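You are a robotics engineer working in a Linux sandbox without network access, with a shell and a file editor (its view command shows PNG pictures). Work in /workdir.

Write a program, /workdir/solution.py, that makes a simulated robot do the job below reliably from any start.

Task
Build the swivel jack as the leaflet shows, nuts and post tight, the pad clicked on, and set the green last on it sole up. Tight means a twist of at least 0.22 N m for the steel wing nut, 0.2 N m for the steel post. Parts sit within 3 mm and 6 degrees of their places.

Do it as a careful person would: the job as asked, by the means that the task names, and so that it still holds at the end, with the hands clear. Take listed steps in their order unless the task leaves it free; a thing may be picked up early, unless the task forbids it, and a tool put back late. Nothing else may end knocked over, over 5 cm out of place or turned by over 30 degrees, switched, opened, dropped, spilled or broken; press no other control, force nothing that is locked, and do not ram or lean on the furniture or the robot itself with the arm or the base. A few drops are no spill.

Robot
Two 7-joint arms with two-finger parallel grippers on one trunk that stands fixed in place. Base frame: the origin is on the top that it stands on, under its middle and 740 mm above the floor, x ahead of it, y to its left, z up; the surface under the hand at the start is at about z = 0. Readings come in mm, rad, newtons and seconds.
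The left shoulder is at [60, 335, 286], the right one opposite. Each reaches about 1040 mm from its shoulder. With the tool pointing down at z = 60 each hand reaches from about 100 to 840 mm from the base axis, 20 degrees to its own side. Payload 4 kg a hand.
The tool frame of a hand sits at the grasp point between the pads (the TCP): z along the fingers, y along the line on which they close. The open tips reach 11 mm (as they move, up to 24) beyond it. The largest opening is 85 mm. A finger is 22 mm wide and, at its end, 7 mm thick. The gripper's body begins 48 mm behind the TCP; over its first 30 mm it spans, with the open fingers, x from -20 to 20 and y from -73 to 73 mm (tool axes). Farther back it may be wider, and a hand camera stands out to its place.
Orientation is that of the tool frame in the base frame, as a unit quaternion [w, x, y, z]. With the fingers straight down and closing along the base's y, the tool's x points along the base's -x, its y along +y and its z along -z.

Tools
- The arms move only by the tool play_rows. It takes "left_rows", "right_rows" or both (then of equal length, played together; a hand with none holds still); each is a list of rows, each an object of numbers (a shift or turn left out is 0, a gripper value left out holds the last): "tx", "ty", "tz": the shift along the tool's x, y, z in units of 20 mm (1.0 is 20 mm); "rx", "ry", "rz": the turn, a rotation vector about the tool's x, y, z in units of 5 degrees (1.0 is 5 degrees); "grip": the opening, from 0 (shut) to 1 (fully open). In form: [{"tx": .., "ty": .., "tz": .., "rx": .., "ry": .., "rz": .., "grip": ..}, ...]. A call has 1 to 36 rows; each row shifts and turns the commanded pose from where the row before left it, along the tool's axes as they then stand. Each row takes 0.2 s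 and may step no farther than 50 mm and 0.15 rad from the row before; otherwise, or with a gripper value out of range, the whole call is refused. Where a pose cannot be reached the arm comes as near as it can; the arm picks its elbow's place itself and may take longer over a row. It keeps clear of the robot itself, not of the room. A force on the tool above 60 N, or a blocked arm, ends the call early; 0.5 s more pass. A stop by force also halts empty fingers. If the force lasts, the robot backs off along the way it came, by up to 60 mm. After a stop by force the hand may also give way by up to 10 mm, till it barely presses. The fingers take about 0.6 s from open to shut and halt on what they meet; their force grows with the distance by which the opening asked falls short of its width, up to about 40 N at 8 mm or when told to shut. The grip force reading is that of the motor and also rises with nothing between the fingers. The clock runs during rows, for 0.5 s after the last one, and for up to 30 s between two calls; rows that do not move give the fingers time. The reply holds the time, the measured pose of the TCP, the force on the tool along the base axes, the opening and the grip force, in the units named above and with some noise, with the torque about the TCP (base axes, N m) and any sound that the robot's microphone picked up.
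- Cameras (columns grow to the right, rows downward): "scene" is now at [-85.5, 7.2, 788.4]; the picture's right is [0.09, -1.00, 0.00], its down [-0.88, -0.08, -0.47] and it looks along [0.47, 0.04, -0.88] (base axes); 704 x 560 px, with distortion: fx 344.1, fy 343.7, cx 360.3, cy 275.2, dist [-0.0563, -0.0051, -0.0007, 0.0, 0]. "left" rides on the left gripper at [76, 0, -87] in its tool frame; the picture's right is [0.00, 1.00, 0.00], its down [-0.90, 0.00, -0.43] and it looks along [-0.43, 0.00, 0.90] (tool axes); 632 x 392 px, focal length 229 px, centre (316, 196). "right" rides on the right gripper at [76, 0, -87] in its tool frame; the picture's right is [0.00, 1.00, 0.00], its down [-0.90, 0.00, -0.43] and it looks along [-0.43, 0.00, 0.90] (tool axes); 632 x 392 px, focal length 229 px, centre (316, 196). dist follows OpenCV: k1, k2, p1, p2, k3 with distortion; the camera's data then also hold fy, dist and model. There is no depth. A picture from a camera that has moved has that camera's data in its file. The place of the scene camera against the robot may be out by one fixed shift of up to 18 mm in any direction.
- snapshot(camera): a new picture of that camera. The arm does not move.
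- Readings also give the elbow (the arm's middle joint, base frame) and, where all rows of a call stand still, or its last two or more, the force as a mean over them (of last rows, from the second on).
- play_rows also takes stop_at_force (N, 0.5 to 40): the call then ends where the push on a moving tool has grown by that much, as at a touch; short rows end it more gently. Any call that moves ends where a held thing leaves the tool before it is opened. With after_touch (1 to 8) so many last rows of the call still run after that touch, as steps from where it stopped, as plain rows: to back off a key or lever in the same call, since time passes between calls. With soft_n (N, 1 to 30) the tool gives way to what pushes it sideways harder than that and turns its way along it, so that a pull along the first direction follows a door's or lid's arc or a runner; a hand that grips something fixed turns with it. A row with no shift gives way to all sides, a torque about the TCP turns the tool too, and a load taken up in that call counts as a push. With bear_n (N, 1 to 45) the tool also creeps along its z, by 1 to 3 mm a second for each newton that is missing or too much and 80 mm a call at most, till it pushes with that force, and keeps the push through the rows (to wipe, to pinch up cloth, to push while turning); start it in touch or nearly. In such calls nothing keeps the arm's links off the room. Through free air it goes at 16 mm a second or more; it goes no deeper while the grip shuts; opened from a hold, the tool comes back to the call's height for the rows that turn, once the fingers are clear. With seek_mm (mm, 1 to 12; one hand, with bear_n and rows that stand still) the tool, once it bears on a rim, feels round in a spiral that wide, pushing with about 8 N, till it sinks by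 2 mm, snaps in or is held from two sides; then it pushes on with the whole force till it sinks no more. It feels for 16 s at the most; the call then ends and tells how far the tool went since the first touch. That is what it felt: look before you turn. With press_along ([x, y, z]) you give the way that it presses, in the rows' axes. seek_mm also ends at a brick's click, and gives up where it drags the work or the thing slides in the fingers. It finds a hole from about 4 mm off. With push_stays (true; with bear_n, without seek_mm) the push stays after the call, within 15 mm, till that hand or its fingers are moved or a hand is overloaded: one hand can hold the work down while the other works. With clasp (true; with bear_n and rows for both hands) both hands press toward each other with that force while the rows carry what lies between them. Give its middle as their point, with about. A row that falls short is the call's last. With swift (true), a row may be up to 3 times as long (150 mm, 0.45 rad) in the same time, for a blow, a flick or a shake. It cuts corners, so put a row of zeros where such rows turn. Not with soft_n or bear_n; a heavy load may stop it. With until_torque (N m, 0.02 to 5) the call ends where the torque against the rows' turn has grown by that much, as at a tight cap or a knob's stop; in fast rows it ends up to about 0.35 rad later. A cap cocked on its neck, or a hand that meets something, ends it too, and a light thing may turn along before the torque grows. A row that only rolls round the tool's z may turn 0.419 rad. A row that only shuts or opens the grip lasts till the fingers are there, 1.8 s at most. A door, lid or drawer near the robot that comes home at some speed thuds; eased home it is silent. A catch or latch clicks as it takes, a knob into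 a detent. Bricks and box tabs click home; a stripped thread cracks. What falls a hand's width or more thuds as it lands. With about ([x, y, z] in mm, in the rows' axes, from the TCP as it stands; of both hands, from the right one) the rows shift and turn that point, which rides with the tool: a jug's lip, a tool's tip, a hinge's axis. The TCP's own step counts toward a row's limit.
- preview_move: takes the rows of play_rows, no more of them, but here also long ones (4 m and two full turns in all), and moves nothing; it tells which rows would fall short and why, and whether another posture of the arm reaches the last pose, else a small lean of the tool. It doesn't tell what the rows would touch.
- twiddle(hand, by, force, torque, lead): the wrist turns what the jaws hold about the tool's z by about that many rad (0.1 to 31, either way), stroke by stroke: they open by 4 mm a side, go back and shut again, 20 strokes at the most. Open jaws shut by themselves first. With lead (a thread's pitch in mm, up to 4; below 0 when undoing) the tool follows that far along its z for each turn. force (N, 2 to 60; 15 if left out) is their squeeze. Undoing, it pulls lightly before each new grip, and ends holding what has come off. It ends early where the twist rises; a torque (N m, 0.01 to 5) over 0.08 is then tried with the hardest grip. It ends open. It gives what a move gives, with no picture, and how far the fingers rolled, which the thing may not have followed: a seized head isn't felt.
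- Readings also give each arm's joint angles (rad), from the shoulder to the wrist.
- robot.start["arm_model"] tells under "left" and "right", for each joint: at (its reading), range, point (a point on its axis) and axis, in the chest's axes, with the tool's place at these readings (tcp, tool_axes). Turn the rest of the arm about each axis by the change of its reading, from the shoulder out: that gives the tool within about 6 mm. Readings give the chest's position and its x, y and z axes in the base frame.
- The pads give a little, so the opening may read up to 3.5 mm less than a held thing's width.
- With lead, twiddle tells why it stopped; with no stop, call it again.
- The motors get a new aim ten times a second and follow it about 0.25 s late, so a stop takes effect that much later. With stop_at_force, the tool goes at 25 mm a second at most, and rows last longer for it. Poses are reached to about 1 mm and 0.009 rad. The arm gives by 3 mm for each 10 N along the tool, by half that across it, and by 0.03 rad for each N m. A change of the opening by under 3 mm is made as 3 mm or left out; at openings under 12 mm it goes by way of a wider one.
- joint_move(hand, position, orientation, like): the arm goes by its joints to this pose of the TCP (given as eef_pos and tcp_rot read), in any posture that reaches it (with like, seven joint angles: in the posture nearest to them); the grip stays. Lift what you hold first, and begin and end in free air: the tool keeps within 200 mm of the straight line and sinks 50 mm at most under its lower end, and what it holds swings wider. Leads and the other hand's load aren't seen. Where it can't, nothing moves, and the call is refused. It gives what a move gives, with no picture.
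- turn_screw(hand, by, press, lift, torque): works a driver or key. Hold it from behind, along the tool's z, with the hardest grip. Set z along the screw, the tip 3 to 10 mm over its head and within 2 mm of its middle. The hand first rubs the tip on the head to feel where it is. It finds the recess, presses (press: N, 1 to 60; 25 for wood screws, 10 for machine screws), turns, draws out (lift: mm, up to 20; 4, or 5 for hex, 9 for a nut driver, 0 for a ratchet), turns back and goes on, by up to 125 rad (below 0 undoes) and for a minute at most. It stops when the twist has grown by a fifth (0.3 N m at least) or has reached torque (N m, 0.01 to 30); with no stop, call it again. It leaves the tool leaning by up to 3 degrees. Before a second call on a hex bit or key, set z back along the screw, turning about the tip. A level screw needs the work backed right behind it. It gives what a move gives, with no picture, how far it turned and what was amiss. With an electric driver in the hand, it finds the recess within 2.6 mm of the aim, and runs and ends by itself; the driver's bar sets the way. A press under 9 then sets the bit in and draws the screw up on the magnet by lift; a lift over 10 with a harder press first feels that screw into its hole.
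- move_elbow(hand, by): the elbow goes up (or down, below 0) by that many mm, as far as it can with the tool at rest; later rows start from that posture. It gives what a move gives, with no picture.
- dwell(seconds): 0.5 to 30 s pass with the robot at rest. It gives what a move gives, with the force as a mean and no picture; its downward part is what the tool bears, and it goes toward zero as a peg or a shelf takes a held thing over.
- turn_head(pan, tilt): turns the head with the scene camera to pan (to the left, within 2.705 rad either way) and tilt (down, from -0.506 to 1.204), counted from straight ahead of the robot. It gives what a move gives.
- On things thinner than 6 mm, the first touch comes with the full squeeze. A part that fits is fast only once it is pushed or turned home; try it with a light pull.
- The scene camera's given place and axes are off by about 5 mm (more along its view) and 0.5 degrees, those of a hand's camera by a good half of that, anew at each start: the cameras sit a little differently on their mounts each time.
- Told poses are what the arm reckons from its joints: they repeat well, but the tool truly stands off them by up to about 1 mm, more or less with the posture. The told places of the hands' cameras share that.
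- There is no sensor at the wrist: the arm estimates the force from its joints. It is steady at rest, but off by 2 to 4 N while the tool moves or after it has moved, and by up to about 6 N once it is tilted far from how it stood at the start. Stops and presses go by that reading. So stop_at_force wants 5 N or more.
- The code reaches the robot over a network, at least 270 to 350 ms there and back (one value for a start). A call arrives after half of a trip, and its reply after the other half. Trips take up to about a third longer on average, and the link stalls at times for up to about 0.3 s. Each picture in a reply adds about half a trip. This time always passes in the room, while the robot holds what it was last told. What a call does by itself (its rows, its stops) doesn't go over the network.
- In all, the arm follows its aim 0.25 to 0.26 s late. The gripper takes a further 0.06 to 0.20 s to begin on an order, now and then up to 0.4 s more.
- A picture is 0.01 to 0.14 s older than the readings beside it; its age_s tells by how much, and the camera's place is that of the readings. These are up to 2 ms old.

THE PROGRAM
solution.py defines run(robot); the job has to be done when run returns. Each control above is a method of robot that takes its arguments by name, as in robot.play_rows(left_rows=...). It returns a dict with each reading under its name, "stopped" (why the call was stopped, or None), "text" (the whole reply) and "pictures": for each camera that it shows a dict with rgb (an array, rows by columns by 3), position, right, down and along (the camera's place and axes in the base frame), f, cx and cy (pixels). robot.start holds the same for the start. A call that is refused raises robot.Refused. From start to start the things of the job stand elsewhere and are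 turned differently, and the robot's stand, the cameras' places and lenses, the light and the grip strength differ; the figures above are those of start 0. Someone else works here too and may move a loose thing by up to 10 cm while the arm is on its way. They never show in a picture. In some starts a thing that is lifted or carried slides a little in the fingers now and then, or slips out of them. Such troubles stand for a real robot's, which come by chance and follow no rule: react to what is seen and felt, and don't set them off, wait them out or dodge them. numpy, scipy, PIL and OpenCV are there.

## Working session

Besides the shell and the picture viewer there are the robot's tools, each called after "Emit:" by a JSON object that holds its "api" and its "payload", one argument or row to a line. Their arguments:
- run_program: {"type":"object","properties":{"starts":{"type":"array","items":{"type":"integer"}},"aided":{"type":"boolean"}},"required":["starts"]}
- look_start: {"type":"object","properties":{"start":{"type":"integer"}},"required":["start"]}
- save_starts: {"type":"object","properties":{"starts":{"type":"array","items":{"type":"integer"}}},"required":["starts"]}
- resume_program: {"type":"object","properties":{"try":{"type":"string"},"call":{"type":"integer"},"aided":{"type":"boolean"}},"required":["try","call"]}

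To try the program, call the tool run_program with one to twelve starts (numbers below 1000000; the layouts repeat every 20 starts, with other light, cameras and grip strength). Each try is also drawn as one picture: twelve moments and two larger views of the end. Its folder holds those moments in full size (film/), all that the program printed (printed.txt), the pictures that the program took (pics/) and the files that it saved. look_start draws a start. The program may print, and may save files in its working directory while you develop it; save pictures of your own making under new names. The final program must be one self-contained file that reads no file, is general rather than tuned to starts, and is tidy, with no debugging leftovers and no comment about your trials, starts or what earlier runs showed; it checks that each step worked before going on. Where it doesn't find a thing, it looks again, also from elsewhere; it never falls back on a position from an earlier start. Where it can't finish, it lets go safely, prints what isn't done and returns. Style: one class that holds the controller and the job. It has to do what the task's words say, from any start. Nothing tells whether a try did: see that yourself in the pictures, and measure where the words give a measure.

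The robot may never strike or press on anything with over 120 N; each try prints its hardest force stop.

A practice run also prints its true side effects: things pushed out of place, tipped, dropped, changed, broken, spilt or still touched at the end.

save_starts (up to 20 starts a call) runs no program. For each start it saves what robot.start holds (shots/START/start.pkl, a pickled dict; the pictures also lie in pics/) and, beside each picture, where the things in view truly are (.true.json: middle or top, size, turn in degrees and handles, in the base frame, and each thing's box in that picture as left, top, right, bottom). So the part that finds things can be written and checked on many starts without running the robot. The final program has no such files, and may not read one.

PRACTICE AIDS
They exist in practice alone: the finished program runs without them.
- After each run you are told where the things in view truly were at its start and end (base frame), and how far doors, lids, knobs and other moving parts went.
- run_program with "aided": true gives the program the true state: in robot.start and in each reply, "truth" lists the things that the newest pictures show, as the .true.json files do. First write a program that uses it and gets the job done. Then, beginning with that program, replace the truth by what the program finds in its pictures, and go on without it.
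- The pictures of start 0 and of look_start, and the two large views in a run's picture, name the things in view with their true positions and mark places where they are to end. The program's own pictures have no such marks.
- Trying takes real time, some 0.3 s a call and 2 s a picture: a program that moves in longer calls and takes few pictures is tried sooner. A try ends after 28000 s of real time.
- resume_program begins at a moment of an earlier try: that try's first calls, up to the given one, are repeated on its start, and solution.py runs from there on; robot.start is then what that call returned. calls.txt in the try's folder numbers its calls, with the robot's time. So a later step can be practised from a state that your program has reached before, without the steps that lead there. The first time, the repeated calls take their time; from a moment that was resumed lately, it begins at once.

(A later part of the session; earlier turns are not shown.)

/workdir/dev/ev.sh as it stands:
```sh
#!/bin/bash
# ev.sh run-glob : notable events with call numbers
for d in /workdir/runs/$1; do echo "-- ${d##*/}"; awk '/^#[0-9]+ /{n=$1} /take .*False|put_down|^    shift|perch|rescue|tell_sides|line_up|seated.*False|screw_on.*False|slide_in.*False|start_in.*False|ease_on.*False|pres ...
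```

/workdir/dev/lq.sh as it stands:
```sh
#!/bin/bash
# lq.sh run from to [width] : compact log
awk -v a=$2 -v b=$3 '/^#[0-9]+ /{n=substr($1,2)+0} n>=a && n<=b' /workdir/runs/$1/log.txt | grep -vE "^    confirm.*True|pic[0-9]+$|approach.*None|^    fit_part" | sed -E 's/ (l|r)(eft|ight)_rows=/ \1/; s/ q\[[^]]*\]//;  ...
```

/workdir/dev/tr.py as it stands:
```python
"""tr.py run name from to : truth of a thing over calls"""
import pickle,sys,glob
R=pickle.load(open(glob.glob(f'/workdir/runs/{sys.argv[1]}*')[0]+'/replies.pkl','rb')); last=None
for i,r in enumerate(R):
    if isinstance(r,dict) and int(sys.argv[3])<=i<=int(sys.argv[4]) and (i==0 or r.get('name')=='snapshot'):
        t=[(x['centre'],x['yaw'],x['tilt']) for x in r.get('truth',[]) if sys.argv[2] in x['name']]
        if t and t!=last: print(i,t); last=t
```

Emit:
{"api": "run_program", "payload": {
  "starts": [90,91,92,93,94,95,96,117,98,99,108,109],
  "aided": true
}}

```text
start 90: the program ran to its end; ended at 1683 s after 794 calls; force stops 0; side effects: none; picture: runs/031_start90/film.png
truly, at the start (base frame, mm): spindle foot middle [431.0, 462.0, 40.0], turned -90.0 degrees; steel washer middle [223.0, 585.0, 22.0], turned -90.0 degrees; steel washer middle [273.0, 585.0, 22.0], turned -90.0 degrees; index block middle [248.0, 503.0, 25.0], turned -90.0 degrees; brass bearing ring middle [193.0, -171.0, 16.0], turned -75.0 degrees; swivel arm middle [439.0, 288.0, 63.0], turned -91.0 degrees; black collar middle [325.0, -38.0, 16.0], turned 13.0 degrees; brass last pin middle [438.0, 23.0, 33.0], turned -90.0 degrees; red index pin middle [368.0, 89.0, 21.0], turned 104.0 degrees; long toe sleeve middle [397.0, -90.0, 41.0], turned -79.0 degrees; yellow spacer middle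 [341.0, -132.0, 17.0], turned -156.0 degrees; yellow spacer middle [112.0, 64.0, 5.0], turned -44.0 degrees; toe saddle middle [397.0, -193.0, 23.0], turned 38.0 degrees; green last middle [441.0, 604.0, 66.0], turned 24.0 degrees; steel wing nut middle [149.0, -28.0, 9.0], turned -108.0 degrees; steel wing nut middle [147.0, -78.0, 9.0], turned 35.0 degrees
truly, at the end (base frame, mm): spindle foot middle [250.0, 283.0, 52.0], turned -90.0 degrees; steel washer middle [304.0, 283.0, 36.0], turned -87.0 degrees; steel washer middle [198.0, 283.0, 36.0], turned 108.0 degrees; index block middle [251.0, 195.0, 37.0], turned -90.0 degrees; brass bearing ring middle [251.0, 283.0, 46.0], turned -134.0 degrees; swivel arm middle [251.0, 215.0, 101.0], turned -89.0 degrees; black collar middle [251.0, 283.0, 68.0], turned 14.0 degrees; brass last pin middle [251.0, 283.0, 107.0], turned -134.0 degrees; red index pin middle [251.0, 195.0, 60.0], turned -101.0 degrees; long toe sleeve middle [252.0, 143.0, 93.0], turned -48.0 degrees; yellow spacer middle [252.0, 143.0, 127.0], turned -43.0 degrees; green last middle [250.0, 219.0, 154.0], turned -91.0 degrees; steel wing nut middle [304.0, 283.0, 48.0], turned -124.0 degrees; steel wing nut middle [198.0, 283.0, 48.0], turned 0.0 degrees; steel post middle [250.0, 283.0, 86.0], turned 136.0 degrees; far heel margin middle [342.0, -673.0, 186.0], turned to 74.5 degrees (shut 0.0, open 80.0)
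truly, parts that move: far heel margin turns from 0 (shut) to 80 (open) degrees: 74.5 at the start, 74.5 to 74.5 on the way, 74.5 at the end
The jack is built and the last sits on it.

start 91: the program ran to its end; ended at 1368 s after 672 calls; force stops 0; side effects: none; picture: runs/031_start91/film.png
truly, at the start (base frame, mm): spindle foot middle [253.0, 408.0, 40.0], turned -90.0 degrees; steel washer middle [223.0, 585.0, 22.0], turned -90.0 degrees; steel washer middle [273.0, 585.0, 22.0], turned -90.0 degrees; brass bearing ring middle [207.0, -194.0, 16.0], turned 108.0 degrees; swivel arm middle [421.0, 134.0, 63.0], turned 107.0 degrees; black collar middle [252.0, -128.0, 16.0], turned -101.0 degrees; brass last pin middle [438.0, 23.0, 33.0], turned -90.0 degrees; red index pin middle [454.0, -164.0, 21.0], turned -12.0 degrees; long toe sleeve middle [402.0, -6.0, 41.0], turned -30.0 degrees; yellow spacer middle [303.0, -77.0, 17.0], turned 126.0 degrees; yellow spacer middle [169.0, -22.0, 17.0], turned -103.0 degrees; toe saddle middle [439.0, -229.0, 16.0], turned 125.0 degrees; green last middle [475.0, 531.0, 66.0], turned 2.0 degrees; steel wing nut middle [210.0, 35.0, 21.0], turned 135.0 degrees; steel wing nut middle [239.0, -13.0, 21.0], turned 2.0 degrees; steel post middle [146.0, 41.0, 14.0], turned 146.0 degrees
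truly, at the end (base frame, mm): spindle foot middle [251.0, 283.0, 52.0], turned -90.0 degrees; steel washer middle [304.0, 283.0, 36.0], turned -91.0 degrees; steel washer middle [198.0, 283.0, 36.0], turned -112.0 degrees; index block middle [251.0, 195.0, 37.0], turned -90.0 degrees; brass bearing ring middle [251.0, 284.0, 46.0], turned -134.0 degrees; swivel arm middle [250.0, 216.0, 101.0], turned -90.0 degrees; black collar middle [250.0, 284.0, 68.0], turned -101.0 degrees; brass last pin middle [251.0, 284.0, 107.0], turned -166.0 degrees; red index pin middle [250.0, 196.0, 60.0], turned 101.0 degrees; long toe sleeve middle [250.0, 143.0, 93.0], turned -22.0 degrees; green last middle [250.0, 219.0, 154.0], turned -90.0 degrees; steel wing nut middle [304.0, 283.0, 48.0], turned 34.0 degrees; steel wing nut middle [198.0, 283.0, 48.0], turned -4.0 degrees; steel post middle [251.0, 283.0, 86.0], turned 148.0 degrees; far heel margin middle [342.0, -673.0, 186.0], turned to 74.5 degrees (shut 0.0, open 80.0); near heel margin middle [283.0, -673.0, 186.0], turned to 77.1 degrees (shut 0.0, open 80.0)
truly, parts that move: far heel margin turns from 0 (shut) to 80 (open) degrees: 74.5 at the start, 74.5 to 74.5 on the way, 74.5 at the end; near heel margin turns from 0 (shut) to 80 (open) degrees: 77.1 at the start, 77.1 to 77.1 on the way, 77.1 at the end
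The jack is built and the last sits on it.

start 92: the program ran to its end; ended at 1630 s after 776 calls; force stops 0; side effects: none; picture: runs/031_start92/film.png
truly, at the start (base frame, mm): spindle foot middle [333.0, 550.0, 36.0], turned -87.0 degrees; steel washer middle [273.0, 485.0, 22.0], turned -90.0 degrees; steel washer middle [323.0, 485.0, 22.0], turned -90.0 degrees; index block middle [226.0, 412.0, 25.0], turned -103.0 degrees; brass bearing ring middle [117.0, -191.0, 4.0], turned 8.0 degrees; swivel arm middle [436.0, 112.0, 63.0], turned 82.0 degrees; black collar middle [323.0, -272.0, 16.0], turned -90.0 degrees; brass last pin middle [488.0, -77.0, 33.0], turned -90.0 degrees; red index pin middle [418.0, -236.0, 21.0], turned 46.0 degrees; long toe sleeve middle [474.0, -239.0, 41.0], turned 88.0 degrees; yellow spacer middle [367.0, -122.0, 17.0], turned -76.0 degrees; yellow spacer middle [355.0, -70.0, 17.0], turned 5.0 degrees; toe saddle middle [432.0, -166.0, 23.0], turned -17.0 degrees; green last middle [459.0, 377.0, 66.0], turned -90.0 degrees; steel wing nut middle [282.0, -41.0, 21.0], turned -172.0 degrees; steel wing nut middle [165.0, -4.0, 9.0], turned 125.0 degrees
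truly, at the end (base frame, mm): spindle foot middle [301.0, 184.0, 52.0], turned 90.0 degrees; steel washer middle [354.0, 183.0, 36.0], turned -90.0 degrees; steel washer middle [248.0, 183.0, 36.0], turned -90.0 degrees; index block middle [301.0, 96.0, 37.0], turned -90.0 degrees; brass bearing ring middle [301.0, 183.0, 46.0], turned 7.0 degrees; swivel arm middle [301.0, 116.0, 101.0], turned -90.0 degrees; black collar middle [301.0, 184.0, 68.0], turned -90.0 degrees; brass last pin middle [301.0, 184.0, 107.0], turned -90.0 degrees; red index pin middle [301.0, 95.0, 60.0], turned 55.0 degrees; long toe sleeve middle [302.0, 44.0, 93.0], turned 88.0 degrees; green last middle [300.0, 119.0, 154.0], turned -90.0 degrees; steel wing nut middle [354.0, 183.0, 48.0], turned -134.0 degrees; steel wing nut middle [248.0, 183.0, 48.0], turned 116.0 degrees; steel post middle [301.0, 184.0, 86.0], turned -87.0 degrees; near heel margin middle [333.0, -773.0, 186.0], turned to 77.1 degrees (shut 0.0, open 80.0); far heel margin middle [392.0, -773.0, 186.0], turned to 74.5 degrees (shut 0.0, open 80.0)
truly, parts that move: near heel margin turns from 0 (shut) to 80 (open) degrees: 77.1 at the start, 77.1 to 77.1 on the way, 77.1 at the end; far heel margin turns from 0 (shut) to 80 (open) degrees: 74.5 at the start, 74.5 to 74.5 on the way, 74.5 at the end
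The jack is built and the last sits on it.

start 93: the program ran to its end; ended at 1388 s after 689 calls; force stops 0; side effects: none; picture: runs/031_start93/film.png
truly, at the start (base frame, mm): spindle foot middle [303.0, 308.0, 40.0], turned -90.0 degrees; steel washer middle [273.0, 485.0, 22.0], turned -90.0 degrees; steel washer middle [323.0, 485.0, 22.0], turned -90.0 degrees; index block middle [298.0, 403.0, 25.0], turned -90.0 degrees; brass bearing ring middle [91.0, -181.0, 4.0], turned -179.0 degrees; swivel arm middle [448.0, 115.0, 63.0], turned -90.0 degrees; black collar middle [362.0, -181.0, 16.0], turned 13.0 degrees; brass last pin middle [488.0, -77.0, 33.0], turned -90.0 degrees; red index pin middle [494.0, 200.0, 21.0], turned -3.0 degrees; long toe sleeve middle [452.0, -244.0, 41.0], turned -137.0 degrees; yellow spacer middle [161.0, -38.0, 5.0], turned -74.0 degrees; yellow spacer middle [291.0, -163.0, 17.0], turned -26.0 degrees; toe saddle middle [403.0, -272.0, 23.0], turned -90.0 degrees; green last middle [478.0, 417.0, 66.0], turned -94.0 degrees; steel wing nut middle [229.0, -131.0, 21.0], turned -98.0 degrees; steel wing nut middle [180.0, -100.0, 9.0], turned -99.0 degrees
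truly, at the end (base frame, mm): spindle foot middle [301.0, 183.0, 52.0], turned -90.0 degrees; steel washer middle [353.0, 184.0, 36.0], turned -90.0 degrees; steel washer middle [247.0, 183.0, 36.0], turned -88.0 degrees; index block middle [301.0, 95.0, 37.0], turned -90.0 degrees; brass bearing ring middle [300.0, 183.0, 46.0], turned -179.0 degrees; swivel arm middle [301.0, 115.0, 101.0], turned -90.0 degrees; black collar middle [301.0, 183.0, 68.0], turned 13.0 degrees; brass last pin middle [301.0, 183.0, 107.0], turned -90.0 degrees; red index pin middle [301.0, 95.0, 60.0], turned -3.0 degrees; long toe sleeve middle [302.0, 42.0, 93.0], turned -137.0 degrees; green last middle [301.0, 117.0, 154.0], turned -90.0 degrees; steel wing nut middle [247.0, 183.0, 48.0], turned 120.0 degrees; steel wing nut middle [353.0, 183.0, 48.0], turned -146.0 degrees; steel post middle [301.0, 183.0, 86.0], turned 157.0 degrees; near heel margin middle [334.0, -773.0, 186.0], turned to 77.1 degrees (shut 0.0, open 80.0); far heel margin middle [392.0, -773.0, 186.0], turned to 74.5 degrees (shut 0.0, open 80.0)
truly, parts that move: near heel margin turns from 0 (shut) to 80 (open) degrees: 77.1 at the start, 77.1 to 77.1 on the way, 77.1 at the end; far heel margin turns from 0 (shut) to 80 (open) degrees: 74.5 at the start, 74.5 to 74.5 on the way, 74.5 at the end
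The jack is built and the last sits on it.

start 94: the program ran to its end; ended at 1467 s after 715 calls; force stops 0; side effects: none; picture: runs/031_start94/film.png
truly, at the start (base frame, mm): spindle foot middle [253.0, 358.0, 40.0], turned -90.0 degrees; steel washer middle [223.0, 535.0, 22.0], turned -90.0 degrees; steel washer middle [273.0, 535.0, 22.0], turned -90.0 degrees; index block middle [366.0, 597.0, 22.0], turned 124.0 degrees; brass bearing ring middle [40.0, -178.0, 4.0], turned 83.0 degrees; swivel arm middle [398.0, 165.0, 63.0], turned -90.0 degrees; black collar middle [289.0, -145.0, 16.0], turned -154.0 degrees; brass last pin middle [438.0, -27.0, 33.0], turned -90.0 degrees; red index pin middle [432.0, 35.0, 21.0], turned 105.0 degrees; long toe sleeve middle [389.0, -100.0, 41.0], turned 8.0 degrees; yellow spacer middle [114.0, -121.0, 5.0], turned 102.0 degrees; yellow spacer middle [184.0, -98.0, 17.0], turned -158.0 degrees; toe saddle middle [422.0, -197.0, 23.0], turned -155.0 degrees; green last middle [417.0, 402.0, 66.0], turned 85.0 degrees; steel wing nut middle [127.0, 77.0, 9.0], turned 72.0 degrees; steel wing nut middle [149.0, 0.0, 9.0], turned -102.0 degrees
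truly, at the end (base frame, mm): spindle foot middle [251.0, 234.0, 52.0], turned -90.0 degrees; steel washer middle [303.0, 233.0, 36.0], turned -90.0 degrees; steel washer middle [198.0, 233.0, 36.0], turned -90.0 degrees; index block middle [251.0, 145.0, 37.0], turned 90.0 degrees; brass bearing ring middle [251.0, 233.0, 46.0], turned 83.0 degrees; swivel arm middle [251.0, 167.0, 101.0], turned -90.0 degrees; black collar middle [251.0, 234.0, 68.0], turned -154.0 degrees; brass last pin middle [250.0, 234.0, 107.0], turned -90.0 degrees; red index pin middle [251.0, 146.0, 60.0], turned 63.0 degrees; long toe sleeve middle [251.0, 94.0, 93.0], turned 8.0 degrees; yellow spacer middle [250.0, 94.0, 127.0], turned -157.0 degrees; green last middle [250.0, 169.0, 154.0], turned -91.0 degrees; steel wing nut middle [198.0, 233.0, 48.0], turned -127.0 degrees; steel wing nut middle [304.0, 233.0, 48.0], turned -140.0 degrees; steel post middle [251.0, 234.0, 86.0], turned 149.0 degrees; far heel margin middle [342.0, -723.0, 186.0], turned to 74.5 degrees (shut 0.0, open 80.0)
truly, parts that move: far heel margin turns from 0 (shut) to 80 (open) degrees: 74.5 at the start, 74.5 to 74.5 on the way, 74.5 at the end
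The jack is built and the last sits on it.

start 95: the program ran to its end; ended at 1460 s after 735 calls; force stops 0; side effects: none; picture: runs/031_start95/film.png
truly, at the start (base frame, mm): spindle foot middle [303.0, 308.0, 40.0], turned -90.0 degrees; steel washer middle [273.0, 485.0, 22.0], turned -90.0 degrees; steel washer middle [323.0, 485.0, 22.0], turned -90.0 degrees; index block middle [298.0, 403.0, 25.0], turned -90.0 degrees; brass bearing ring middle [240.0, -284.0, 16.0], turned -56.0 degrees; swivel arm middle [448.0, 115.0, 63.0], turned -90.0 degrees; black collar middle [332.0, -261.0, 16.0], turned -128.0 degrees; brass last pin middle [488.0, -77.0, 33.0], turned -90.0 degrees; red index pin middle [455.0, -158.0, 21.0], turned -94.0 degrees; long toe sleeve middle [452.0, -277.0, 41.0], turned -140.0 degrees; yellow spacer middle [139.0, -165.0, 5.0], turned 163.0 degrees; yellow spacer middle [329.0, -76.0, 17.0], turned 67.0 degrees; toe saddle middle [514.0, -241.0, 23.0], turned 95.0 degrees; green last middle [460.0, 497.0, 66.0], turned 80.0 degrees; steel wing nut middle [224.0, -175.0, 20.0], turned 74.0 degrees; steel wing nut middle [328.0, -193.0, 20.0], turned -96.0 degrees
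truly, at the end (base frame, mm): spindle foot middle [301.0, 183.0, 52.0], turned -90.0 degrees; steel washer middle [355.0, 183.0, 36.0], turned -68.0 degrees; steel washer middle [249.0, 183.0, 36.0], turned -90.0 degrees; index block middle [301.0, 95.0, 37.0], turned -90.0 degrees; brass bearing ring middle [301.0, 182.0, 46.0], turned -60.0 degrees; swivel arm middle [301.0, 115.0, 101.0], turned -90.0 degrees; black collar middle [301.0, 183.0, 68.0], turned -127.0 degrees; brass last pin middle [301.0, 183.0, 107.0], turned -90.0 degrees; red index pin middle [301.0, 94.0, 60.0], turned 101.0 degrees; long toe sleeve middle [301.0, 43.0, 93.0], turned -140.0 degrees; yellow spacer middle [301.0, 43.0, 127.0], turned 66.0 degrees; green last middle [301.0, 118.0, 154.0], turned -90.0 degrees; steel wing nut middle [354.0, 183.0, 48.0], turned -46.0 degrees; steel wing nut middle [248.0, 183.0, 48.0], turned -65.0 degrees; steel post middle [301.0, 183.0, 86.0], turned 69.0 degrees; near heel margin middle [333.0, -773.0, 186.0], turned to 77.1 degrees (shut 0.0, open 80.0)
truly, parts that move: near heel margin turns from 0 (shut) to 80 (open) degrees: 77.1 at the start, 77.1 to 77.1 on the way, 77.1 at the end
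The jack is built and the last sits on it.

start 96: the program ran to its end; ended at 1825 s after 863 calls; force stops 0; side effects: none; picture: runs/031_start96/film.png
truly, at the start (base frame, mm): spindle foot middle [303.0, 208.0, 40.0], turned -90.0 degrees; steel washer middle [273.0, 385.0, 22.0], turned -90.0 degrees; steel washer middle [323.0, 385.0, 22.0], turned -90.0 degrees; index block middle [240.0, 304.0, 25.0], turned 104.0 degrees; brass bearing ring middle [254.0, -392.0, 16.0], turned -118.0 degrees; swivel arm middle [477.0, -42.0, 63.0], turned -89.0 degrees; black collar middle [268.0, -216.0, 16.0], turned 105.0 degrees; brass last pin middle [488.0, -177.0, 33.0], turned -90.0 degrees; red index pin middle [420.0, -76.0, 21.0], turned -60.0 degrees; long toe sleeve middle [522.0, -271.0, 41.0], turned 90.0 degrees; yellow spacer middle [256.0, -159.0, 17.0], turned -165.0 degrees; yellow spacer middle [41.0, -96.0, 5.0], turned -56.0 degrees; toe saddle middle [462.0, -342.0, 23.0], turned 18.0 degrees; green last middle [478.0, 383.0, 66.0], turned 66.0 degrees; steel wing nut middle [185.0, -146.0, 9.0], turned -128.0 degrees; steel wing nut middle [339.0, -272.0, 21.0], turned 10.0 degrees
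truly, at the end (base frame, mm): spindle foot middle [301.0, 82.0, 52.0], turned -90.0 degrees; steel washer middle [354.0, 82.0, 36.0], turned -90.0 degrees; steel washer middle [248.0, 82.0, 36.0], turned -90.0 degrees; index block middle [301.0, -5.0, 37.0], turned 90.0 degrees; brass bearing ring middle [300.0, 82.0, 46.0], turned -118.0 degrees; swivel arm middle [302.0, 15.0, 101.0], turned -90.0 degrees; black collar middle [301.0, 82.0, 68.0], turned 105.0 degrees; brass last pin middle [301.0, 82.0, 107.0], turned -90.0 degrees; red index pin middle [302.0, -5.0, 60.0], turned -34.0 degrees; long toe sleeve middle [301.0, -58.0, 93.0], turned 84.0 degrees; yellow spacer middle [302.0, -58.0, 137.0], turned -167.0 degrees; yellow spacer middle [302.0, -58.0, 127.0], turned -57.0 degrees; green last middle [301.0, 18.0, 154.0], turned -90.0 degrees; steel wing nut middle [248.0, 83.0, 48.0], turned 120.0 degrees; steel wing nut middle [354.0, 83.0, 48.0], turned 44.0 degrees; steel post middle [301.0, 82.0, 86.0], turned 32.0 degrees
The jack is built and the last sits on it.

start 117: the program ran to its end; ended at 502 s after 288 calls; force stops 0; side effects: none; picture: runs/031_start117/film.png
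truly, at the start (base frame, mm): spindle foot middle [303.0, 358.0, 40.0], turned -90.0 degrees; steel washer middle [273.0, 535.0, 22.0], turned -90.0 degrees; steel washer middle [323.0, 535.0, 22.0], turned -90.0 degrees; index block middle [203.0, 487.0, 22.0], turned -43.0 degrees; brass bearing ring middle [91.0, -185.0, 4.0], turned 41.0 degrees; swivel arm middle [448.0, 165.0, 63.0], turned -90.0 degrees; black collar middle [338.0, -87.0, 16.0], turned 33.0 degrees; brass last pin middle [488.0, -27.0, 33.0], turned -90.0 degrees; red index pin middle [442.0, 0.0, 21.0], turned -105.0 degrees; long toe sleeve middle [400.0, 83.0, 41.0], turned -77.0 degrees; yellow spacer middle [187.0, -15.0, 5.0], turned -63.0 degrees; yellow spacer middle [125.0, -38.0, 5.0], turned 117.0 degrees; toe saddle middle [409.0, -163.0, 23.0], turned -134.0 degrees; green last middle [559.0, 498.0, 63.0], turned -46.0 degrees; steel wing nut middle [199.0, 84.0, 9.0], turned 69.0 degrees; steel wing nut middle [272.0, -75.0, 21.0], turned 156.0 degrees
truly, at the end (base frame, mm): spindle foot middle [303.0, 358.0, 40.0], turned -90.0 degrees; steel washer middle [273.0, 535.0, 22.0], turned -90.0 degrees; steel washer middle [323.0, 535.0, 22.0], turned -90.0 degrees; index block middle [308.0, -166.0, 24.0], turned -6.0 degrees; brass bearing ring middle [91.0, -185.0, 4.0], turned 41.0 degrees; swivel arm middle [448.0, 165.0, 63.0], turned -90.0 degrees; black collar middle [338.0, -87.0, 16.0], turned 33.0 degrees; brass last pin middle [488.0, -27.0, 33.0], turned -90.0 degrees; red index pin middle [442.0, 1.0, 21.0], turned -105.0 degrees; long toe sleeve middle [400.0, 83.0, 41.0], turned -77.0 degrees; yellow spacer middle [187.0, -15.0, 5.0], turned -63.0 degrees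; yellow spacer middle [125.0, -38.0, 5.0], turned 117.0 degrees; toe saddle middle [409.0, -163.0, 23.0], turned -134.0 degrees; green last middle [559.0, 498.0, 63.0], turned -46.0 degrees; steel wing nut middle [199.0, 84.0, 9.0], turned 69.0 degrees; steel wing nut middle [270.0, -73.0, 20.0], turned 156.0 degrees
Stopped because the index block could not be picked up. Not fitted: last, swivel arm, spindle foot, saddle, pad, index pin, bearing ring, spacer, brass pin, index block, collar, sleeve, post, wing nut, washer.

start 98: the program ran to its end; ended at 1500 s after 720 calls; force stops 0; side effects: none; picture: runs/031_start98/film.png
truly, at the start (base frame, mm): spindle foot middle [303.0, 308.0, 40.0], turned -90.0 degrees; steel washer middle [273.0, 485.0, 22.0], turned -90.0 degrees; steel washer middle [323.0, 485.0, 22.0], turned -90.0 degrees; index block middle [347.0, 426.0, 25.0], turned -91.0 degrees; brass bearing ring middle [239.0, -245.0, 16.0], turned -56.0 degrees; swivel arm middle [451.0, 139.0, 63.0], turned 125.0 degrees; black collar middle [322.0, -163.0, 16.0], turned -81.0 degrees; brass last pin middle [488.0, -77.0, 33.0], turned -90.0 degrees; red index pin middle [457.0, -158.0, 21.0], turned -94.0 degrees; long toe sleeve middle [445.0, -196.0, 41.0], turned 93.0 degrees; yellow spacer middle [146.0, -162.0, 5.0], turned -150.0 degrees; yellow spacer middle [174.0, 32.0, 5.0], turned -141.0 degrees; toe saddle middle [491.0, -238.0, 23.0], turned -174.0 degrees; green last middle [459.0, 377.0, 66.0], turned -90.0 degrees; steel wing nut middle [198.0, -66.0, 9.0], turned 91.0 degrees; steel wing nut middle [384.0, -257.0, 20.0], turned 98.0 degrees
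truly, at the end (base frame, mm): spindle foot middle [301.0, 183.0, 52.0], turned -90.0 degrees; steel washer middle [354.0, 182.0, 36.0], turned -91.0 degrees; steel washer middle [247.0, 182.0, 36.0], turned -91.0 degrees; index block middle [301.0, 95.0, 37.0], turned 90.0 degrees; brass bearing ring middle [300.0, 183.0, 46.0], turned -57.0 degrees; swivel arm middle [300.0, 115.0, 101.0], turned -90.0 degrees; black collar middle [301.0, 183.0, 68.0], turned -82.0 degrees; brass last pin middle [300.0, 183.0, 107.0], turned -89.0 degrees; red index pin middle [301.0, 95.0, 60.0], turned -125.0 degrees; long toe sleeve middle [301.0, 43.0, 93.0], turned 92.0 degrees; yellow spacer middle [300.0, 43.0, 127.0], turned -150.0 degrees; green last middle [299.0, 118.0, 154.0], turned -90.0 degrees; steel wing nut middle [354.0, 183.0, 48.0], turned 132.0 degrees; steel wing nut middle [248.0, 183.0, 48.0], turned 120.0 degrees; steel post middle [301.0, 183.0, 86.0], turned 71.0 degrees; near heel margin middle [333.0, -773.0, 186.0], turned to 77.1 degrees (shut 0.0, open 80.0)
truly, parts that move: near heel margin turns from 0 (shut) to 80 (open) degrees: 77.1 at the start, 77.1 to 77.1 on the way, 77.1 at the end
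The jack is built and the last sits on it.

start 99: the program ran to its end; ended at 1608 s after 755 calls; force stops 0; side effects: none; picture: runs/031_start99/film.png
truly, at the start (base frame, mm): spindle foot middle [253.0, 358.0, 40.0], turned -90.0 degrees; steel washer middle [223.0, 535.0, 22.0], turned -90.0 degrees; steel washer middle [273.0, 535.0, 22.0], turned -90.0 degrees; index block middle [248.0, 453.0, 25.0], turned -90.0 degrees; brass bearing ring middle [216.0, -245.0, 16.0], turned 92.0 degrees; swivel arm middle [398.0, 165.0, 63.0], turned -90.0 degrees; black collar middle [285.0, -242.0, 16.0], turned -162.0 degrees; brass last pin middle [438.0, -27.0, 33.0], turned -90.0 degrees; red index pin middle [414.0, -125.0, 21.0], turned 36.0 degrees; long toe sleeve middle [377.0, -55.0, 41.0], turned 134.0 degrees; yellow spacer middle [193.0, -111.0, 17.0], turned -65.0 degrees; yellow spacer middle [338.0, -151.0, 17.0], turned 94.0 degrees; toe saddle middle [435.0, -222.0, 23.0], turned 166.0 degrees; green last middle [377.0, 428.0, 66.0], turned 91.0 degrees; steel wing nut middle [151.0, 43.0, 9.0], turned -69.0 degrees; steel wing nut middle [130.0, -6.0, 9.0], turned -177.0 degrees
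truly, at the end (base frame, mm): spindle foot middle [250.0, 233.0, 52.0], turned -89.0 degrees; steel washer middle [303.0, 233.0, 36.0], turned -90.0 degrees; steel washer middle [198.0, 234.0, 36.0], turned -115.0 degrees; index block middle [250.0, 145.0, 37.0], turned -90.0 degrees; brass bearing ring middle [250.0, 233.0, 46.0], turned 31.0 degrees; swivel arm middle [249.0, 166.0, 101.0], turned -91.0 degrees; black collar middle [251.0, 233.0, 68.0], turned 135.0 degrees; brass last pin middle [251.0, 233.0, 107.0], turned -91.0 degrees; red index pin middle [250.0, 145.0, 60.0], turned 80.0 degrees; long toe sleeve middle [249.0, 94.0, 93.0], turned 144.0 degrees; yellow spacer middle [248.0, 94.0, 137.0], turned -59.0 degrees; yellow spacer middle [248.0, 93.0, 127.0], turned 96.0 degrees; green last middle [250.0, 168.0, 154.0], turned -90.0 degrees; steel wing nut middle [304.0, 233.0, 48.0], turned 131.0 degrees; steel wing nut middle [198.0, 233.0, 48.0], turned -130.0 degrees; steel post middle [250.0, 233.0, 86.0], turned -59.0 degrees
The jack is built and the last sits on it.

start 108: the program ran to its end; ended at 1482 s after 720 calls; force stops 0; side effects: none; picture: runs/031_start108/film.png
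truly, at the start (base frame, mm): spindle foot middle [253.0, 308.0, 40.0], turned -90.0 degrees; steel washer middle [223.0, 485.0, 22.0], turned -90.0 degrees; steel washer middle [273.0, 485.0, 22.0], turned -90.0 degrees; index block middle [176.0, 440.0, 25.0], turned 102.0 degrees; brass bearing ring middle [15.0, -203.0, 4.0], turned 137.0 degrees; swivel arm middle [420.0, 179.0, 63.0], turned 116.0 degrees; black collar middle [158.0, -75.0, 11.0], turned -78.0 degrees; brass last pin middle [438.0, -77.0, 33.0], turned -90.0 degrees; red index pin middle [371.0, 24.0, 21.0], turned -78.0 degrees; long toe sleeve middle [420.0, -290.0, 41.0], turned -41.0 degrees; yellow spacer middle [254.0, -301.0, 17.0], turned -91.0 degrees; yellow spacer middle [294.0, -176.0, 17.0], turned 151.0 degrees; toe saddle middle [473.0, -221.0, 23.0], turned 16.0 degrees; green last middle [453.0, 507.0, 66.0], turned 62.0 degrees; steel wing nut middle [123.0, -11.0, 9.0], turned 61.0 degrees; steel wing nut middle [185.0, -150.0, 21.0], turned -175.0 degrees
truly, at the end (base frame, mm): spindle foot middle [251.0, 183.0, 52.0], turned -90.0 degrees; steel washer middle [197.0, 183.0, 36.0], turned -105.0 degrees; steel washer middle [304.0, 183.0, 36.0], turned -90.0 degrees; index block middle [251.0, 95.0, 37.0], turned -90.0 degrees; brass bearing ring middle [251.0, 182.0, 46.0], turned 136.0 degrees; swivel arm middle [250.0, 115.0, 101.0], turned -90.0 degrees; black collar middle [251.0, 183.0, 68.0], turned -97.0 degrees; brass last pin middle [251.0, 183.0, 107.0], turned -90.0 degrees; red index pin middle [251.0, 95.0, 60.0], turned -79.0 degrees; long toe sleeve middle [250.0, 43.0, 93.0], turned -41.0 degrees; green last middle [251.0, 118.0, 154.0], turned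 -90.0 degrees; steel wing nut middle [304.0, 183.0, 48.0], turned 125.0 degrees; steel wing nut middle [198.0, 183.0, 48.0], turned -126.0 degrees; steel post middle [251.0, 183.0, 86.0], turned 96.0 degrees; far heel margin middle [342.0, -773.0, 186.0], turned to 74.5 degrees (shut 0.0, open 80.0); near heel margin middle [283.0, -773.0, 186.0], turned to 77.1 degrees (shut 0.0, open 80.0)
truly, parts that move: far heel margin turns from 0 (shut) to 80 (open) degrees: 74.5 at the start, 74.5 to 74.5 on the way, 74.5 at the end; near heel margin turns from 0 (shut) to 80 (open) degrees: 77.1 at the start, 77.1 to 77.1 on the way, 77.1 at the end
The jack is built and the last sits on it.

start 109: the program ran to its end; ended at 1436 s after 707 calls; force stops 0; side effects: none; picture: runs/031_start109/film.png
truly, at the start (base frame, mm): spindle foot middle [253.0, 258.0, 40.0], turned -90.0 degrees; steel washer middle [223.0, 435.0, 22.0], turned -90.0 degrees; steel washer middle [273.0, 435.0, 22.0], turned -90.0 degrees; index block middle [246.0, 476.0, 25.0], turned 83.0 degrees; brass bearing ring middle [177.0, -299.0, 16.0], turned -169.0 degrees; swivel arm middle [405.0, 150.0, 63.0], turned -98.0 degrees; black collar middle [98.0, -205.0, 4.0], turned -60.0 degrees; brass last pin middle [438.0, -127.0, 33.0], turned -90.0 degrees; red index pin middle [465.0, -225.0, 21.0], turned 45.0 degrees; long toe sleeve middle [440.0, -82.0, 41.0], turned 67.0 degrees; yellow spacer middle [178.0, -113.0, 17.0], turned -95.0 degrees; yellow spacer middle [161.0, -211.0, 13.0], turned 103.0 degrees; toe saddle middle [444.0, -312.0, 23.0], turned -56.0 degrees; green last middle [456.0, 440.0, 66.0], turned 134.0 degrees; steel wing nut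 middle [313.0, -310.0, 21.0], turned -155.0 degrees; steel wing nut middle [279.0, -247.0, 21.0], turned -169.0 degrees
truly, at the end (base frame, mm): spindle foot middle [251.0, 133.0, 52.0], turned -90.0 degrees; steel washer middle [304.0, 133.0, 36.0], turned -90.0 degrees; steel washer middle [198.0, 133.0, 36.0], turned -90.0 degrees; index block middle [251.0, 45.0, 37.0], turned 90.0 degrees; brass bearing ring middle [251.0, 133.0, 46.0], turned -169.0 degrees; swivel arm middle [252.0, 66.0, 101.0], turned -90.0 degrees; black collar middle [251.0, 133.0, 68.0], turned -60.0 degrees; brass last pin middle [251.0, 134.0, 107.0], turned -87.0 degrees; red index pin middle [252.0, 45.0, 60.0], turned 57.0 degrees; long toe sleeve middle [253.0, -6.0, 93.0], turned 66.0 degrees; green last middle [250.0, 69.0, 154.0], turned -90.0 degrees; steel wing nut middle [304.0, 133.0, 48.0], turned -136.0 degrees; steel wing nut middle [198.0, 133.0, 48.0], turned -175.0 degrees; steel post middle [251.0, 133.0, 86.0], turned -25.0 degrees; far heel margin middle [342.0, -823.0, 186.0], turned to 74.5 degrees (shut 0.0, open 80.0); near heel margin middle [283.0, -823.0, 186.0], turned to 77.1 degrees (shut 0.0, open 80.0)
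truly, parts that move: far heel margin turns from 0 (shut) to 80 (open) degrees: 74.5 at the start, 74.5 to 74.5 on the way, 74.5 at the end; near heel margin turns from 0 (shut) to 80 (open) degrees: 77.1 at the start, 77.1 to 77.1 on the way, 77.1 at the end
The jack is built and the last sits on it.
```

```bash
cd /workdir; dev/ev.sh '031_*' | cut -c1-900; grep -vE "^#[0-9]+ (c[0-9]+ pic|t)" runs/031_start117/log.txt | grep -vE "refit_bed|confirm <[^i]|^  File|^Trace|shun|regard" | sed -E 's/  +/ /g' | cut -c1-190 | sed -n 5,50p
```

```text
-- 031_start108
#47 take_stock ; #276 put_down left ; #276 shift <wing nut s0.35> ; #430 take <collar s0.38> -> False ; #659 seek; 
-- 031_start109
#49 take_stock ; #446 rescue left <post s0.54> -> False ; #451 put_down left ; 
-- 031_start117
#38 take_stock ; #48 DROP; #52 perch left <index block s0.35> ; #52 rescue left <index block s0.35> -> False ; #58 tell_sides left <index block s0.21> ; #108 tell_sides right <index block s0.13> ; #140 tell_sides right <index block s0.24> ; #161 tell_sides right <index block s0.30> ; #184 tell_sides left <index block s0.26> ; #205 tell_sides left <index block s0.34> ; #226 tell_sides left <index block s0.24> ; #247 tell_sides left <index block s0.33> ; #268 tell_sides left <index block s0.30> ; #286 raise RuntimeError(f"the {name} could not be picked up"); #286RuntimeError: the index block could not be picked up; 
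-- 031_start90
#51 take_stock ; #140 put_down left ; #140 shift <wing nut s0.45> ; #195 take_stock ; #214 put_down left ; #214 shift <wing nut s0.52> ; #461 seek; #521 seek; 
-- 031_start91
#51 take_stock ; 
-- 031_start92
#48 take_stock ; #63 seek; #81 seek; #83 seek; #83 slide_in left -> False ; #91 seek; #93 seek; #93 slide_in left -> False ; #101 seek; #103 seek; #103 slide_in left -> False ; #104 rescue left <spindle foot s0.22> -> False ; #110 put_down left ; #316 put_down left ; #316 shift <wing nut s0.36> ; 
-- 031_start93
#47 take_stock ; 
-- 031_start94
#50 take_stock ; #264 put_down left ; #264 shift <wing nut s0.40> ; 
-- 031_start95
#48 take_stock ; #433 take <index pin s0.42> -> False ; #453 DROP; #459 rescue left <index pin s0.42> -> False ; 
-- 031_start96
#55 take_stock ; #180 DROP thud; #181 rescue right <wing nut s0.29> -> False ; #325 put_down left ; #325 shift <wing nut s0.40> ; #480 ease_on right -> False ; #650 seek; #734 DROP thud; #738 perch right <pad s0.42> ; #738 rescue right <pad s0.42> -> False ; #764 put_down right ; #764 shift <pad s0.27> ; #783 tell_sides right <pad s0.35> ; 
-- 031_start98
#49 take_stock ; #279 put_down left ; #279 shift <wing nut s0.37> ; #618 take <saddle s0.40> -> False ; 
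-- 031_start99
#47 take_stock ; #64REFUSED joint_move it found no way there; nothing moved; #157 put_down left ; #157 shift <wing nut s0.41> ; #304 put_down right ; #304 shift <wing nut s0.41> ; #649 seek; #651 seek; #651 slide_in right -> False ; #699 DROP; #701 take <last s0.45> -> False ; 
===== survey done at call 38 t 60.4
 confirm <index block [206.9 488. 8.8 -15.8 -5.5 136.7] s0.35> . -> True by [ 4.3 1. -3. ]
 approach <index block [206.9 488. 8.8 -15.8 -5.5 136.7] s0.35> . -> <plan left c1.5 at[202.9 490.9 37.1] lean24 slant18 open42> 
 held index block w24.0 in_hand [ 2.5 0.5 15.6] seems [ 2.5 0.1 -2.8] turn 0.8
 take <index block [206.9 488. 8.8 -15.8 -5.5 136.7] s0.35> <plan left c1.5 at[202.9 490.9 37.1] lean24 slant18 open42> -> True 
 perch left <index block [297.9 154.5 105.7 0.1 -0.1 91. ] s0.35> . -> None 
 rescue left <index block [297.9 154.5 105.7 0.1 -0.1 91. ] s0.35> . -> False 
 spot -> None <index block [280.4 206.2 29.5 17.3 -17.7 103.6] s0.26>
 confirm <index block [279.8 205.8 27.4 19.4 -15.4 103.7] s0.21> . -> True by [-0.6 -0.3 -2.1]
 tell_sides left <index block [284.1 189.5 34.2 -61.9 47.1 90.5] s0.21> . -> None 
 approach <index block [284.1 189.5 34.2 -61.9 47.1 90.5] s0.21> . -> None 
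 approach <index block [284.1 189.5 34.2 -61.9 47.1 90.5] s0.21> . -> None 
 confirm <index block [284.1 188.8 38.7 -72. 50.5 82.4] s0.27> . -> True by [-0. -0.7 4.5]
#64 c1.0 preview_move {'right_rows': 23} right hand would fall short: row 17, 18, 19, 20, 21, 22, 23 (row 17: joint 6 at its end (1 is at the shoulder); short by 3.0 mm and 0.454 rad; anothe
 confirm <index block [282.4 187.6 36.4 -73.7 57.9 85.4] s0.20> . -> True by [-1.6 -1.2 -2.3]
#68 c0.8 preview_move {'right_rows': 22} right hand would fall short: row 16, 17, 18, 19, 20, 21, 22 (row 16: joint 6 at its end (1 is at the shoulder); short by 3.0 mm and 0.419 rad; anothe
 confirm <index block [283.3 186.9 46.3 -83. 49.1 71.3] s0.21> . -> True by [ 0.9 -0.7 9.8]
 confirm <index block [285.7 188. 35.7 -80.5 61.3 80.5] s0.15> . -> True by [ 2.4 1.1 -10.6]
#75 c0.9 preview_move {'right_rows': 22} right hand would fall short: row 16, 17, 18, 19, 20, 21, 22 (row 16: joint 6 at its end (1 is at the shoulder); short by 2.0 mm and 0.436 rad; anothe
 confirm <index block [283.9 187.6 46.2 -79.9 46.9 72.9] s0.22> . -> True by [-1.8 -0.4 10.5]
 confirm <index block [282.8 187. 43.5 -82.9 52.9 73.3] s0.22> . -> True by [-1.2 -0.6 -2.6]
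#82 c1.0 preview_move {'right_rows': 22} right hand would fall short: row 15, 16, 17, 18, 19, 20, 21, 22 (row 15: joint 6 at its end (1 is at the shoulder); short by 3.0 mm and 0.175 rad; an
 confirm <index block [282.6 186.9 43.6 -83.2 53. 73.1] s0.22> . -> True by [-0.1 -0.1 0. ]
#86 c1.3 preview_move {'right_rows': 22} right hand would fall short: row 15, 16, 17, 18, 19, 20, 21, 22 (row 15: joint 6 at its end (1 is at the shoulder); short by 2.0 mm and 0.175 rad; an
 confirm <index block [283.9 187.9 42. -79.3 51.6 76.9] s0.22> . -> True by [ 1.3 1. -1.5]
#90 c1.3 preview_move {'right_rows': 22} right hand would fall short: row 15, 16, 17, 18, 19, 20, 21, 22 (row 15: joint 6 at its end (1 is at the shoulder); short by 2.0 mm and 0.052 rad; an
 approach <index block [283.9 187.9 42. -79.3 51.6 76.9] s0.22> . -> None 
 confirm <index block [284.4 187.4 35.7 -80.4 61.4 80.4] s0.16> . -> True by [ 0.5 -0.5 -6.4]
 approach <index block [284.4 187.4 35.7 -80.4 61.4 80.4] s0.16> . -> <plan right c6.6 at[281. 199.9 58.6] lean90 slant0 open44> 
 held index block w26.0 in_hand [ 0.3 -0.3 23.2] seems [ 2.9 0.5 -3.8] turn 2.0
 take <index block [284.4 187.4 35.7 -80.4 61.4 80.4] s0.16> <plan right c6.6 at[281. 199.9 58.6] lean90 slant0 open44> -> True 
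 lower h=8.4 of 12 off(tool) [ 0. -7.2]
 set_down right . [ 296.2 -174.4 40.3 -108.6 -63.1 34.9] -> True 
 confirm <index block [ 280.8 -156.5 29.7 -42. -9.3 138.3] s0.13> . -> True by [ 1.7 7.6 17.8]
 spot -> None <pad [ 398.3 -229.5 11.9 -0. -0. -4.1] s0.63>
 tell_sides right <index block [ 282.4 -163.4 46.2 -130.5 26.4 69.6] s0.13> . -> None 
 approach <index block [ 282.4 -163.4 46.2 -130.5 26.4 69.6] s0.13> . -> None 
 approach <index block [ 282.4 -163.4 46.2 -130.5 26.4 69.6] s0.13> . -> None 
 confirm <index block [ 280.2 -162.6 23.9 -110.4 29.6 110.4] s0.40> . -> True by [ -2.2 0.8 -22.3]
 confirm <index block [ 280.3 -162.6 23.9 -110.5 29.5 110.4] s0.39> . -> True by [ 0.1 -0. 0. ]
 spot -> None <bearing ring [ 92.4 -184.6 -0. -0. 0. 0.7] s0.32>
#115 c0.7 preview_move {'right_rows': 12} right hand would fall short: row 8 (row 8: joint 4 at its end (1 is at the shoulder); short by 31.0 mm and 0.052 rad; another posture of the arm rea
 confirm <index block [ 280.3 -162.7 23.9 -110.4 29.6 110.4] s0.36> . -> True by [-0. -0.1 -0. ]
#119 c0.7 preview_move {'right_rows': 13} right hand would fall short: row 8, 9, 10 (row 8: joint 4 at its end (1 is at the shoulder); short by 28.0 mm and 0.087 rad; another posture of the 
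 confirm <index block [ 280.2 -162.6 23.9 -110.6 29.3 110.6] s0.33> . -> True by [-0.1 0.1 0. ]
 approach <index block [ 280.2 -162.6 23.9 -110.6 29.3 110.6] s0.33> . -> <plan right c7.4 at[ 273.5 -148.1 44.8] lean90 slant24 open44> 
```

```bash
cd /workdir && dev/lq.sh 031_start117 39 49 220; python3 dev/tr.py 031_start117 'index block' 38 288 | cut -c1-150 | head -70; for r in 022_start57 023_start57 023_start77 027_start97; do dev/ev.sh $r | cut -c1-200; done
```

```text
#40 t96 l12 p[204.7,488.1,104.1] F[2.0,-0.7,0.6] Mz-0.01 w85.2 
 approach <index block [206.9 488. 8.8 -15.8 -5.5 136.7] s0.35> . -> <plan left c1.5 at[202.9 490.9 37.1] lean24 slant18 open42> 
#43 t102 l18 sf=9 p[201.8,491.2,37.2] F[2.0,0.4,-0.8] Mz-0.07 w42.0 
#44 t104 l1 p[201.8,491.0,37.1] F[1.7,0.2,-0.8] Mz-0.07 w24.0 
 held index block w24.0 in_hand [2.5 0.5 15.6] seems [2.5 0.1 -2.8] turn 0.8
#46 t107 l8 sf=14 p[202.4,491.3,77.6] F[0.6,-0.1,-1.8] Mz-0.05 w24.0 
 take -> True 
#48 t110 l12 p[302.0,154.8,134.0] F[3.1,0.0,-0.6] Mz0.11 w0.0 r11 the held thing left the tool
#49 t111 l1 p[302.0,155.0,133.9] F[2.8,0.3,-0.3] Mz0.03 w0.0 
38 [([203.0, 487.0, 22.0], -43.0, 13)]
45 [([202.0, 488.0, 22.0], -43.0, 13)]
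52 [([283.0, 200.0, 36.0], -11.0, 90)]
97 [([283.0, 200.0, 36.0], 140.0, 90)]
108 [([269.0, -156.0, 24.0], -6.0, 90)]
126 [([269.0, -156.0, 24.0], 65.0, 90)]
137 [([303.0, -178.0, 24.0], -6.0, 90)]
147 [([303.0, -179.0, 24.0], -45.0, 90)]
158 [([271.0, -159.0, 24.0], -6.0, 90)]
170 [([271.0, -159.0, 24.0], -36.0, 90)]
181 [([287.0, -164.0, 24.0], -6.0, 90)]
191 [([287.0, -164.0, 24.0], 84.0, 90)]
202 [([306.0, -173.0, 24.0], -6.0, 90)]
212 [([306.0, -173.0, 24.0], -41.0, 90)]
223 [([305.0, -167.0, 24.0], -6.0, 90)]
233 [([305.0, -167.0, 24.0], 59.0, 90)]
244 [([303.0, -169.0, 24.0], -6.0, 90)]
254 [([303.0, -169.0, 24.0], -10.0, 90)]
265 [([305.0, -167.0, 24.0], -6.0, 90)]
275 [([305.0, -167.0, 25.0], -2.0, 93)]
286 [([308.0, -166.0, 24.0], -6.0, 90)]
-- 022_start57
#111 raise RuntimeError(f"the {name} was not found"); #111RuntimeError: the last was not found; 
-- 023_start57
#107 raise RuntimeError(f"the {name} was not found"); #107RuntimeError: the last was not found; 
-- 023_start77

-- 027_start97
#38 tell_sides left <index block s0.24> ; #41 tell_sides left <index block s0.26> ; #58 tell_sides left <index block s0.39> ; #93 tell_sides left <index block s0.44> ; #110 tell_sides left <index bloc
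```

```bash
cd /workdir && dev/lq.sh 031_start117 120 185 200 | grep -vE "preview|shun"
```

```text
#121 t209 r2 p[274.0,-148.3,110.7] F[-0.2,1.6,0.3] Mz0.19 w85.2 
 approach <index block [280.2 -162.6 23.9 -110.6 29.3 110.6] s0.33> . -> <plan right c7.4 at[273.5 -148.1 44.8] lean90 slant24 open44> 
#124 t214 r16 sf=9 p[273.2,-148.1,44.1] F[1.4,1.2,0.5] Mz0.14 w44.0 
#125 t216 r1 p[273.2,-148.1,44.3] F[1.3,1.4,0.5] Mz0.13 w26.0 
 held index block w26.0 in_hand [-0.1 -0.5 22.1] seems [1.8 0.6 -3.6] turn 1.8
#127 t220 r9 sf=14 p[273.2,-147.5,85.4] F[0.3,0.7,-1.7] Mz0.11 w26.0 
 take -> True 
#129 t224 r14 p[277.4,-155.1,81.0] F[0.2,2.9,-1.0] Mz-0.27 w26.0 
#130 t225 r2 p[277.9,-155.8,59.3] F[0.9,1.7,-0.8] Mz-0.09 w26.0 
#131 t227 r7 sf=6 p[278.2,-156.1,52.9] F[1.0,2.5,-0.6] Mz-0.13 w26.0 
 lower h=8.1 of 12 off(tool) [-0.1 7.4]
 set_down right . [277.8 -156. 44.8 111.4 38.7 20.3] -> True 
#132 t228 r1 p[278.3,-156.1,53.1] F[0.7,2.8,0.9] Mz-0.16 w35.6 
#133 t231 r12 p[250.5,-126.2,73.3] F[0.9,1.9,0.7] Mz-0.2 w35.6 
#134 t233 r2 p[250.7,-127.3,108.9] F[1.3,1.7,1.1] Mz-0.19 w35.6 
#136 t236 r11 p[289.7,-172.3,103.0] F[0.1,1.1,-0.1] Mz0.08 w85.2 
 confirm <index block [289.3 -172.1 11.9 149.9] s0.33> . -> False by [0. 0. 0.]
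 spot -> None <index block [304.9 -173.2 29.9 -10.5 -27.4 144.5] s0.23>
#139 t239 r1 p[299.8,-179.0,123.5] F[-0.8,2.2,0.2] Mz0.03 w85.2 
 tell_sides right <index block [315.6 -181.4 29. -107.5 26. 104.2] s0.24> . -> None 
#142 t244 r1 p[306.2,-172.0,116.2] F[0.1,2.2,0.6] Mz0.11 w85.2 
 approach <index block [313.9 -185.8 23.9 -107.9 33. 107.9] s0.38> . -> <plan right c6.5 at[303.1 -178.5 46.8] lean90 slant0 open44> 
#145 t249 r15 sf=9 p[302.9,-178.2,46.6] F[-0.6,0.8,1.1] Mz0.16 w43.6 
#146 t251 r1 p[303.1,-178.2,47.0] F[0.3,1.4,0.6] Mz0.05 w26.0 
 held index block w26.0 in_hand [-0.5 -0.4 22.6] seems [0.7 0.3 -2.4] turn 2.4
#148 t254 r9 sf=14 p[303.2,-178.5,86.3] F[-0.4,1.7,-1.9] Mz-0.04 w26.0 
 take -> True 
#150 t257 r9 p[295.4,-174.8,77.6] F[-0.6,-0.4,-0.9] Mz0.25 w26.0 
#151 t258 r2 p[295.2,-174.2,57.2] F[-1.1,0.1,-0.7] Mz0.27 w26.0 
#152 t260 r7 sf=6 p[296.0,-174.6,50.8] F[-1.5,0.0,-1.6] Mz0.08 w26.0 
 lower h=8.3 of 12 off(tool) [0.5 -6.9]
 set_down right . [295.7 -174.4 42.5 -106.6 -65. 32. ] -> True 
#153 t262 r1 p[296.1,-174.6,51.0] F[-1.5,0.1,-0.4] Mz0.06 w35.6 
#154 t265 r12 p[330.7,-190.3,74.4] F[-1.1,0.2,0.5] Mz-0.01 w35.6 
#155 t266 r2 p[331.3,-190.2,109.3] F[-0.1,0.6,0.2] Mz0.14 w35.6 
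#157 t270 r10 p[278.7,-165.3,102.9] F[-1.3,1.5,0.6] Mz0.09 w85.2 
 confirm <index block [279.1 -165. 11.9 149.9] s0.38> . -> False by [0. 0. 0.]
 spot -> None <index block [274.3 -154.9 22.1 -5.3 -16. 147.5] s0.26>
#160 t272 r1 p[271.8,-158.6,114.6] F[-1.2,1.3,-0.1] Mz0.11 w85.2 
 tell_sides right <index block [279.3 -170.1 30.9 -120.8 31.7 96.3] s0.30> . -> None 
#163 t280 r14 p[335.2,-640.0,290.6] F[0.2,1.1,0.2] Mz0.17 w85.2 
#165 t286 l19 p[264.3,-161.1,116.3] F[0.9,0.2,2.4] Mz-0.04 w85.2 
 approach <index block [279.5 -170.3 23.9 -109.2 31.3 109.1] s0.28> . -> <plan left c7.8 at[268.5 -163.3 47.9] lean90 slant0 open44> 
#168 t293 l17 sf=9 p[268.0,-162.9,48.0] F[2.6,0.6,2.2] Mz-0.01 w44.4 
#169 t295 l1 p[268.0,-162.7,48.1] F[2.3,0.9,2.5] Mz-0.02 w26.0 
 held index block w26.0 in_hand [2.4 -0.1 24.1] seems [2.8 0.3 -2.6] turn 0.7
#171 t298 l8 sf=14 p[268.2,-162.7,87.6] F[1.2,0.5,-0.7] Mz-0.07 w26.0 
 take -> True 
#173 t304 l27 p[252.7,-160.6,76.9] F[0.1,2.0,0.5] Mz-0.17 w26.0 
#174 t305 l2 p[252.5,-161.0,54.7] F[0.0,2.5,1.2] Mz-0.26 w26.0 
#175 t308 l7 sf=6 p[253.1,-160.7,47.9] F[0.3,2.2,0.8] Mz-0.08 w26.0 
 lower h=8.0 of 12 off(tool) [-0.2 -7.3]
 set_down left . [252.8 -161. 39.9 -90.3 86.9 -54.1] -> True 
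#176 t309 l1 p[253.4,-160.9,47.7] F[-0.2,2.1,2.2] Mz-0.08 w35.6 
#177 t312 l12 p[213.1,-162.6,68.3] F[0.4,0.6,1.7] Mz0.05 w35.6 
#178 t313 l2 p[213.5,-162.2,102.5] F[-0.3,1.0,1.9] Mz0.08 w35.6 
#180 t316 l10 p[275.4,-162.2,103.2] F[2.1,0.5,0.1] Mz-0.03 w85.2 
#183 t320 l6 p[272.0,-164.8,115.0] F[0.4,1.3,0.9] Mz-0.2 w85.2 
 tell_sides left <index block [273.3 -161.8 27. -2.3 97.8 2.1] s0.26> . -> None 
```

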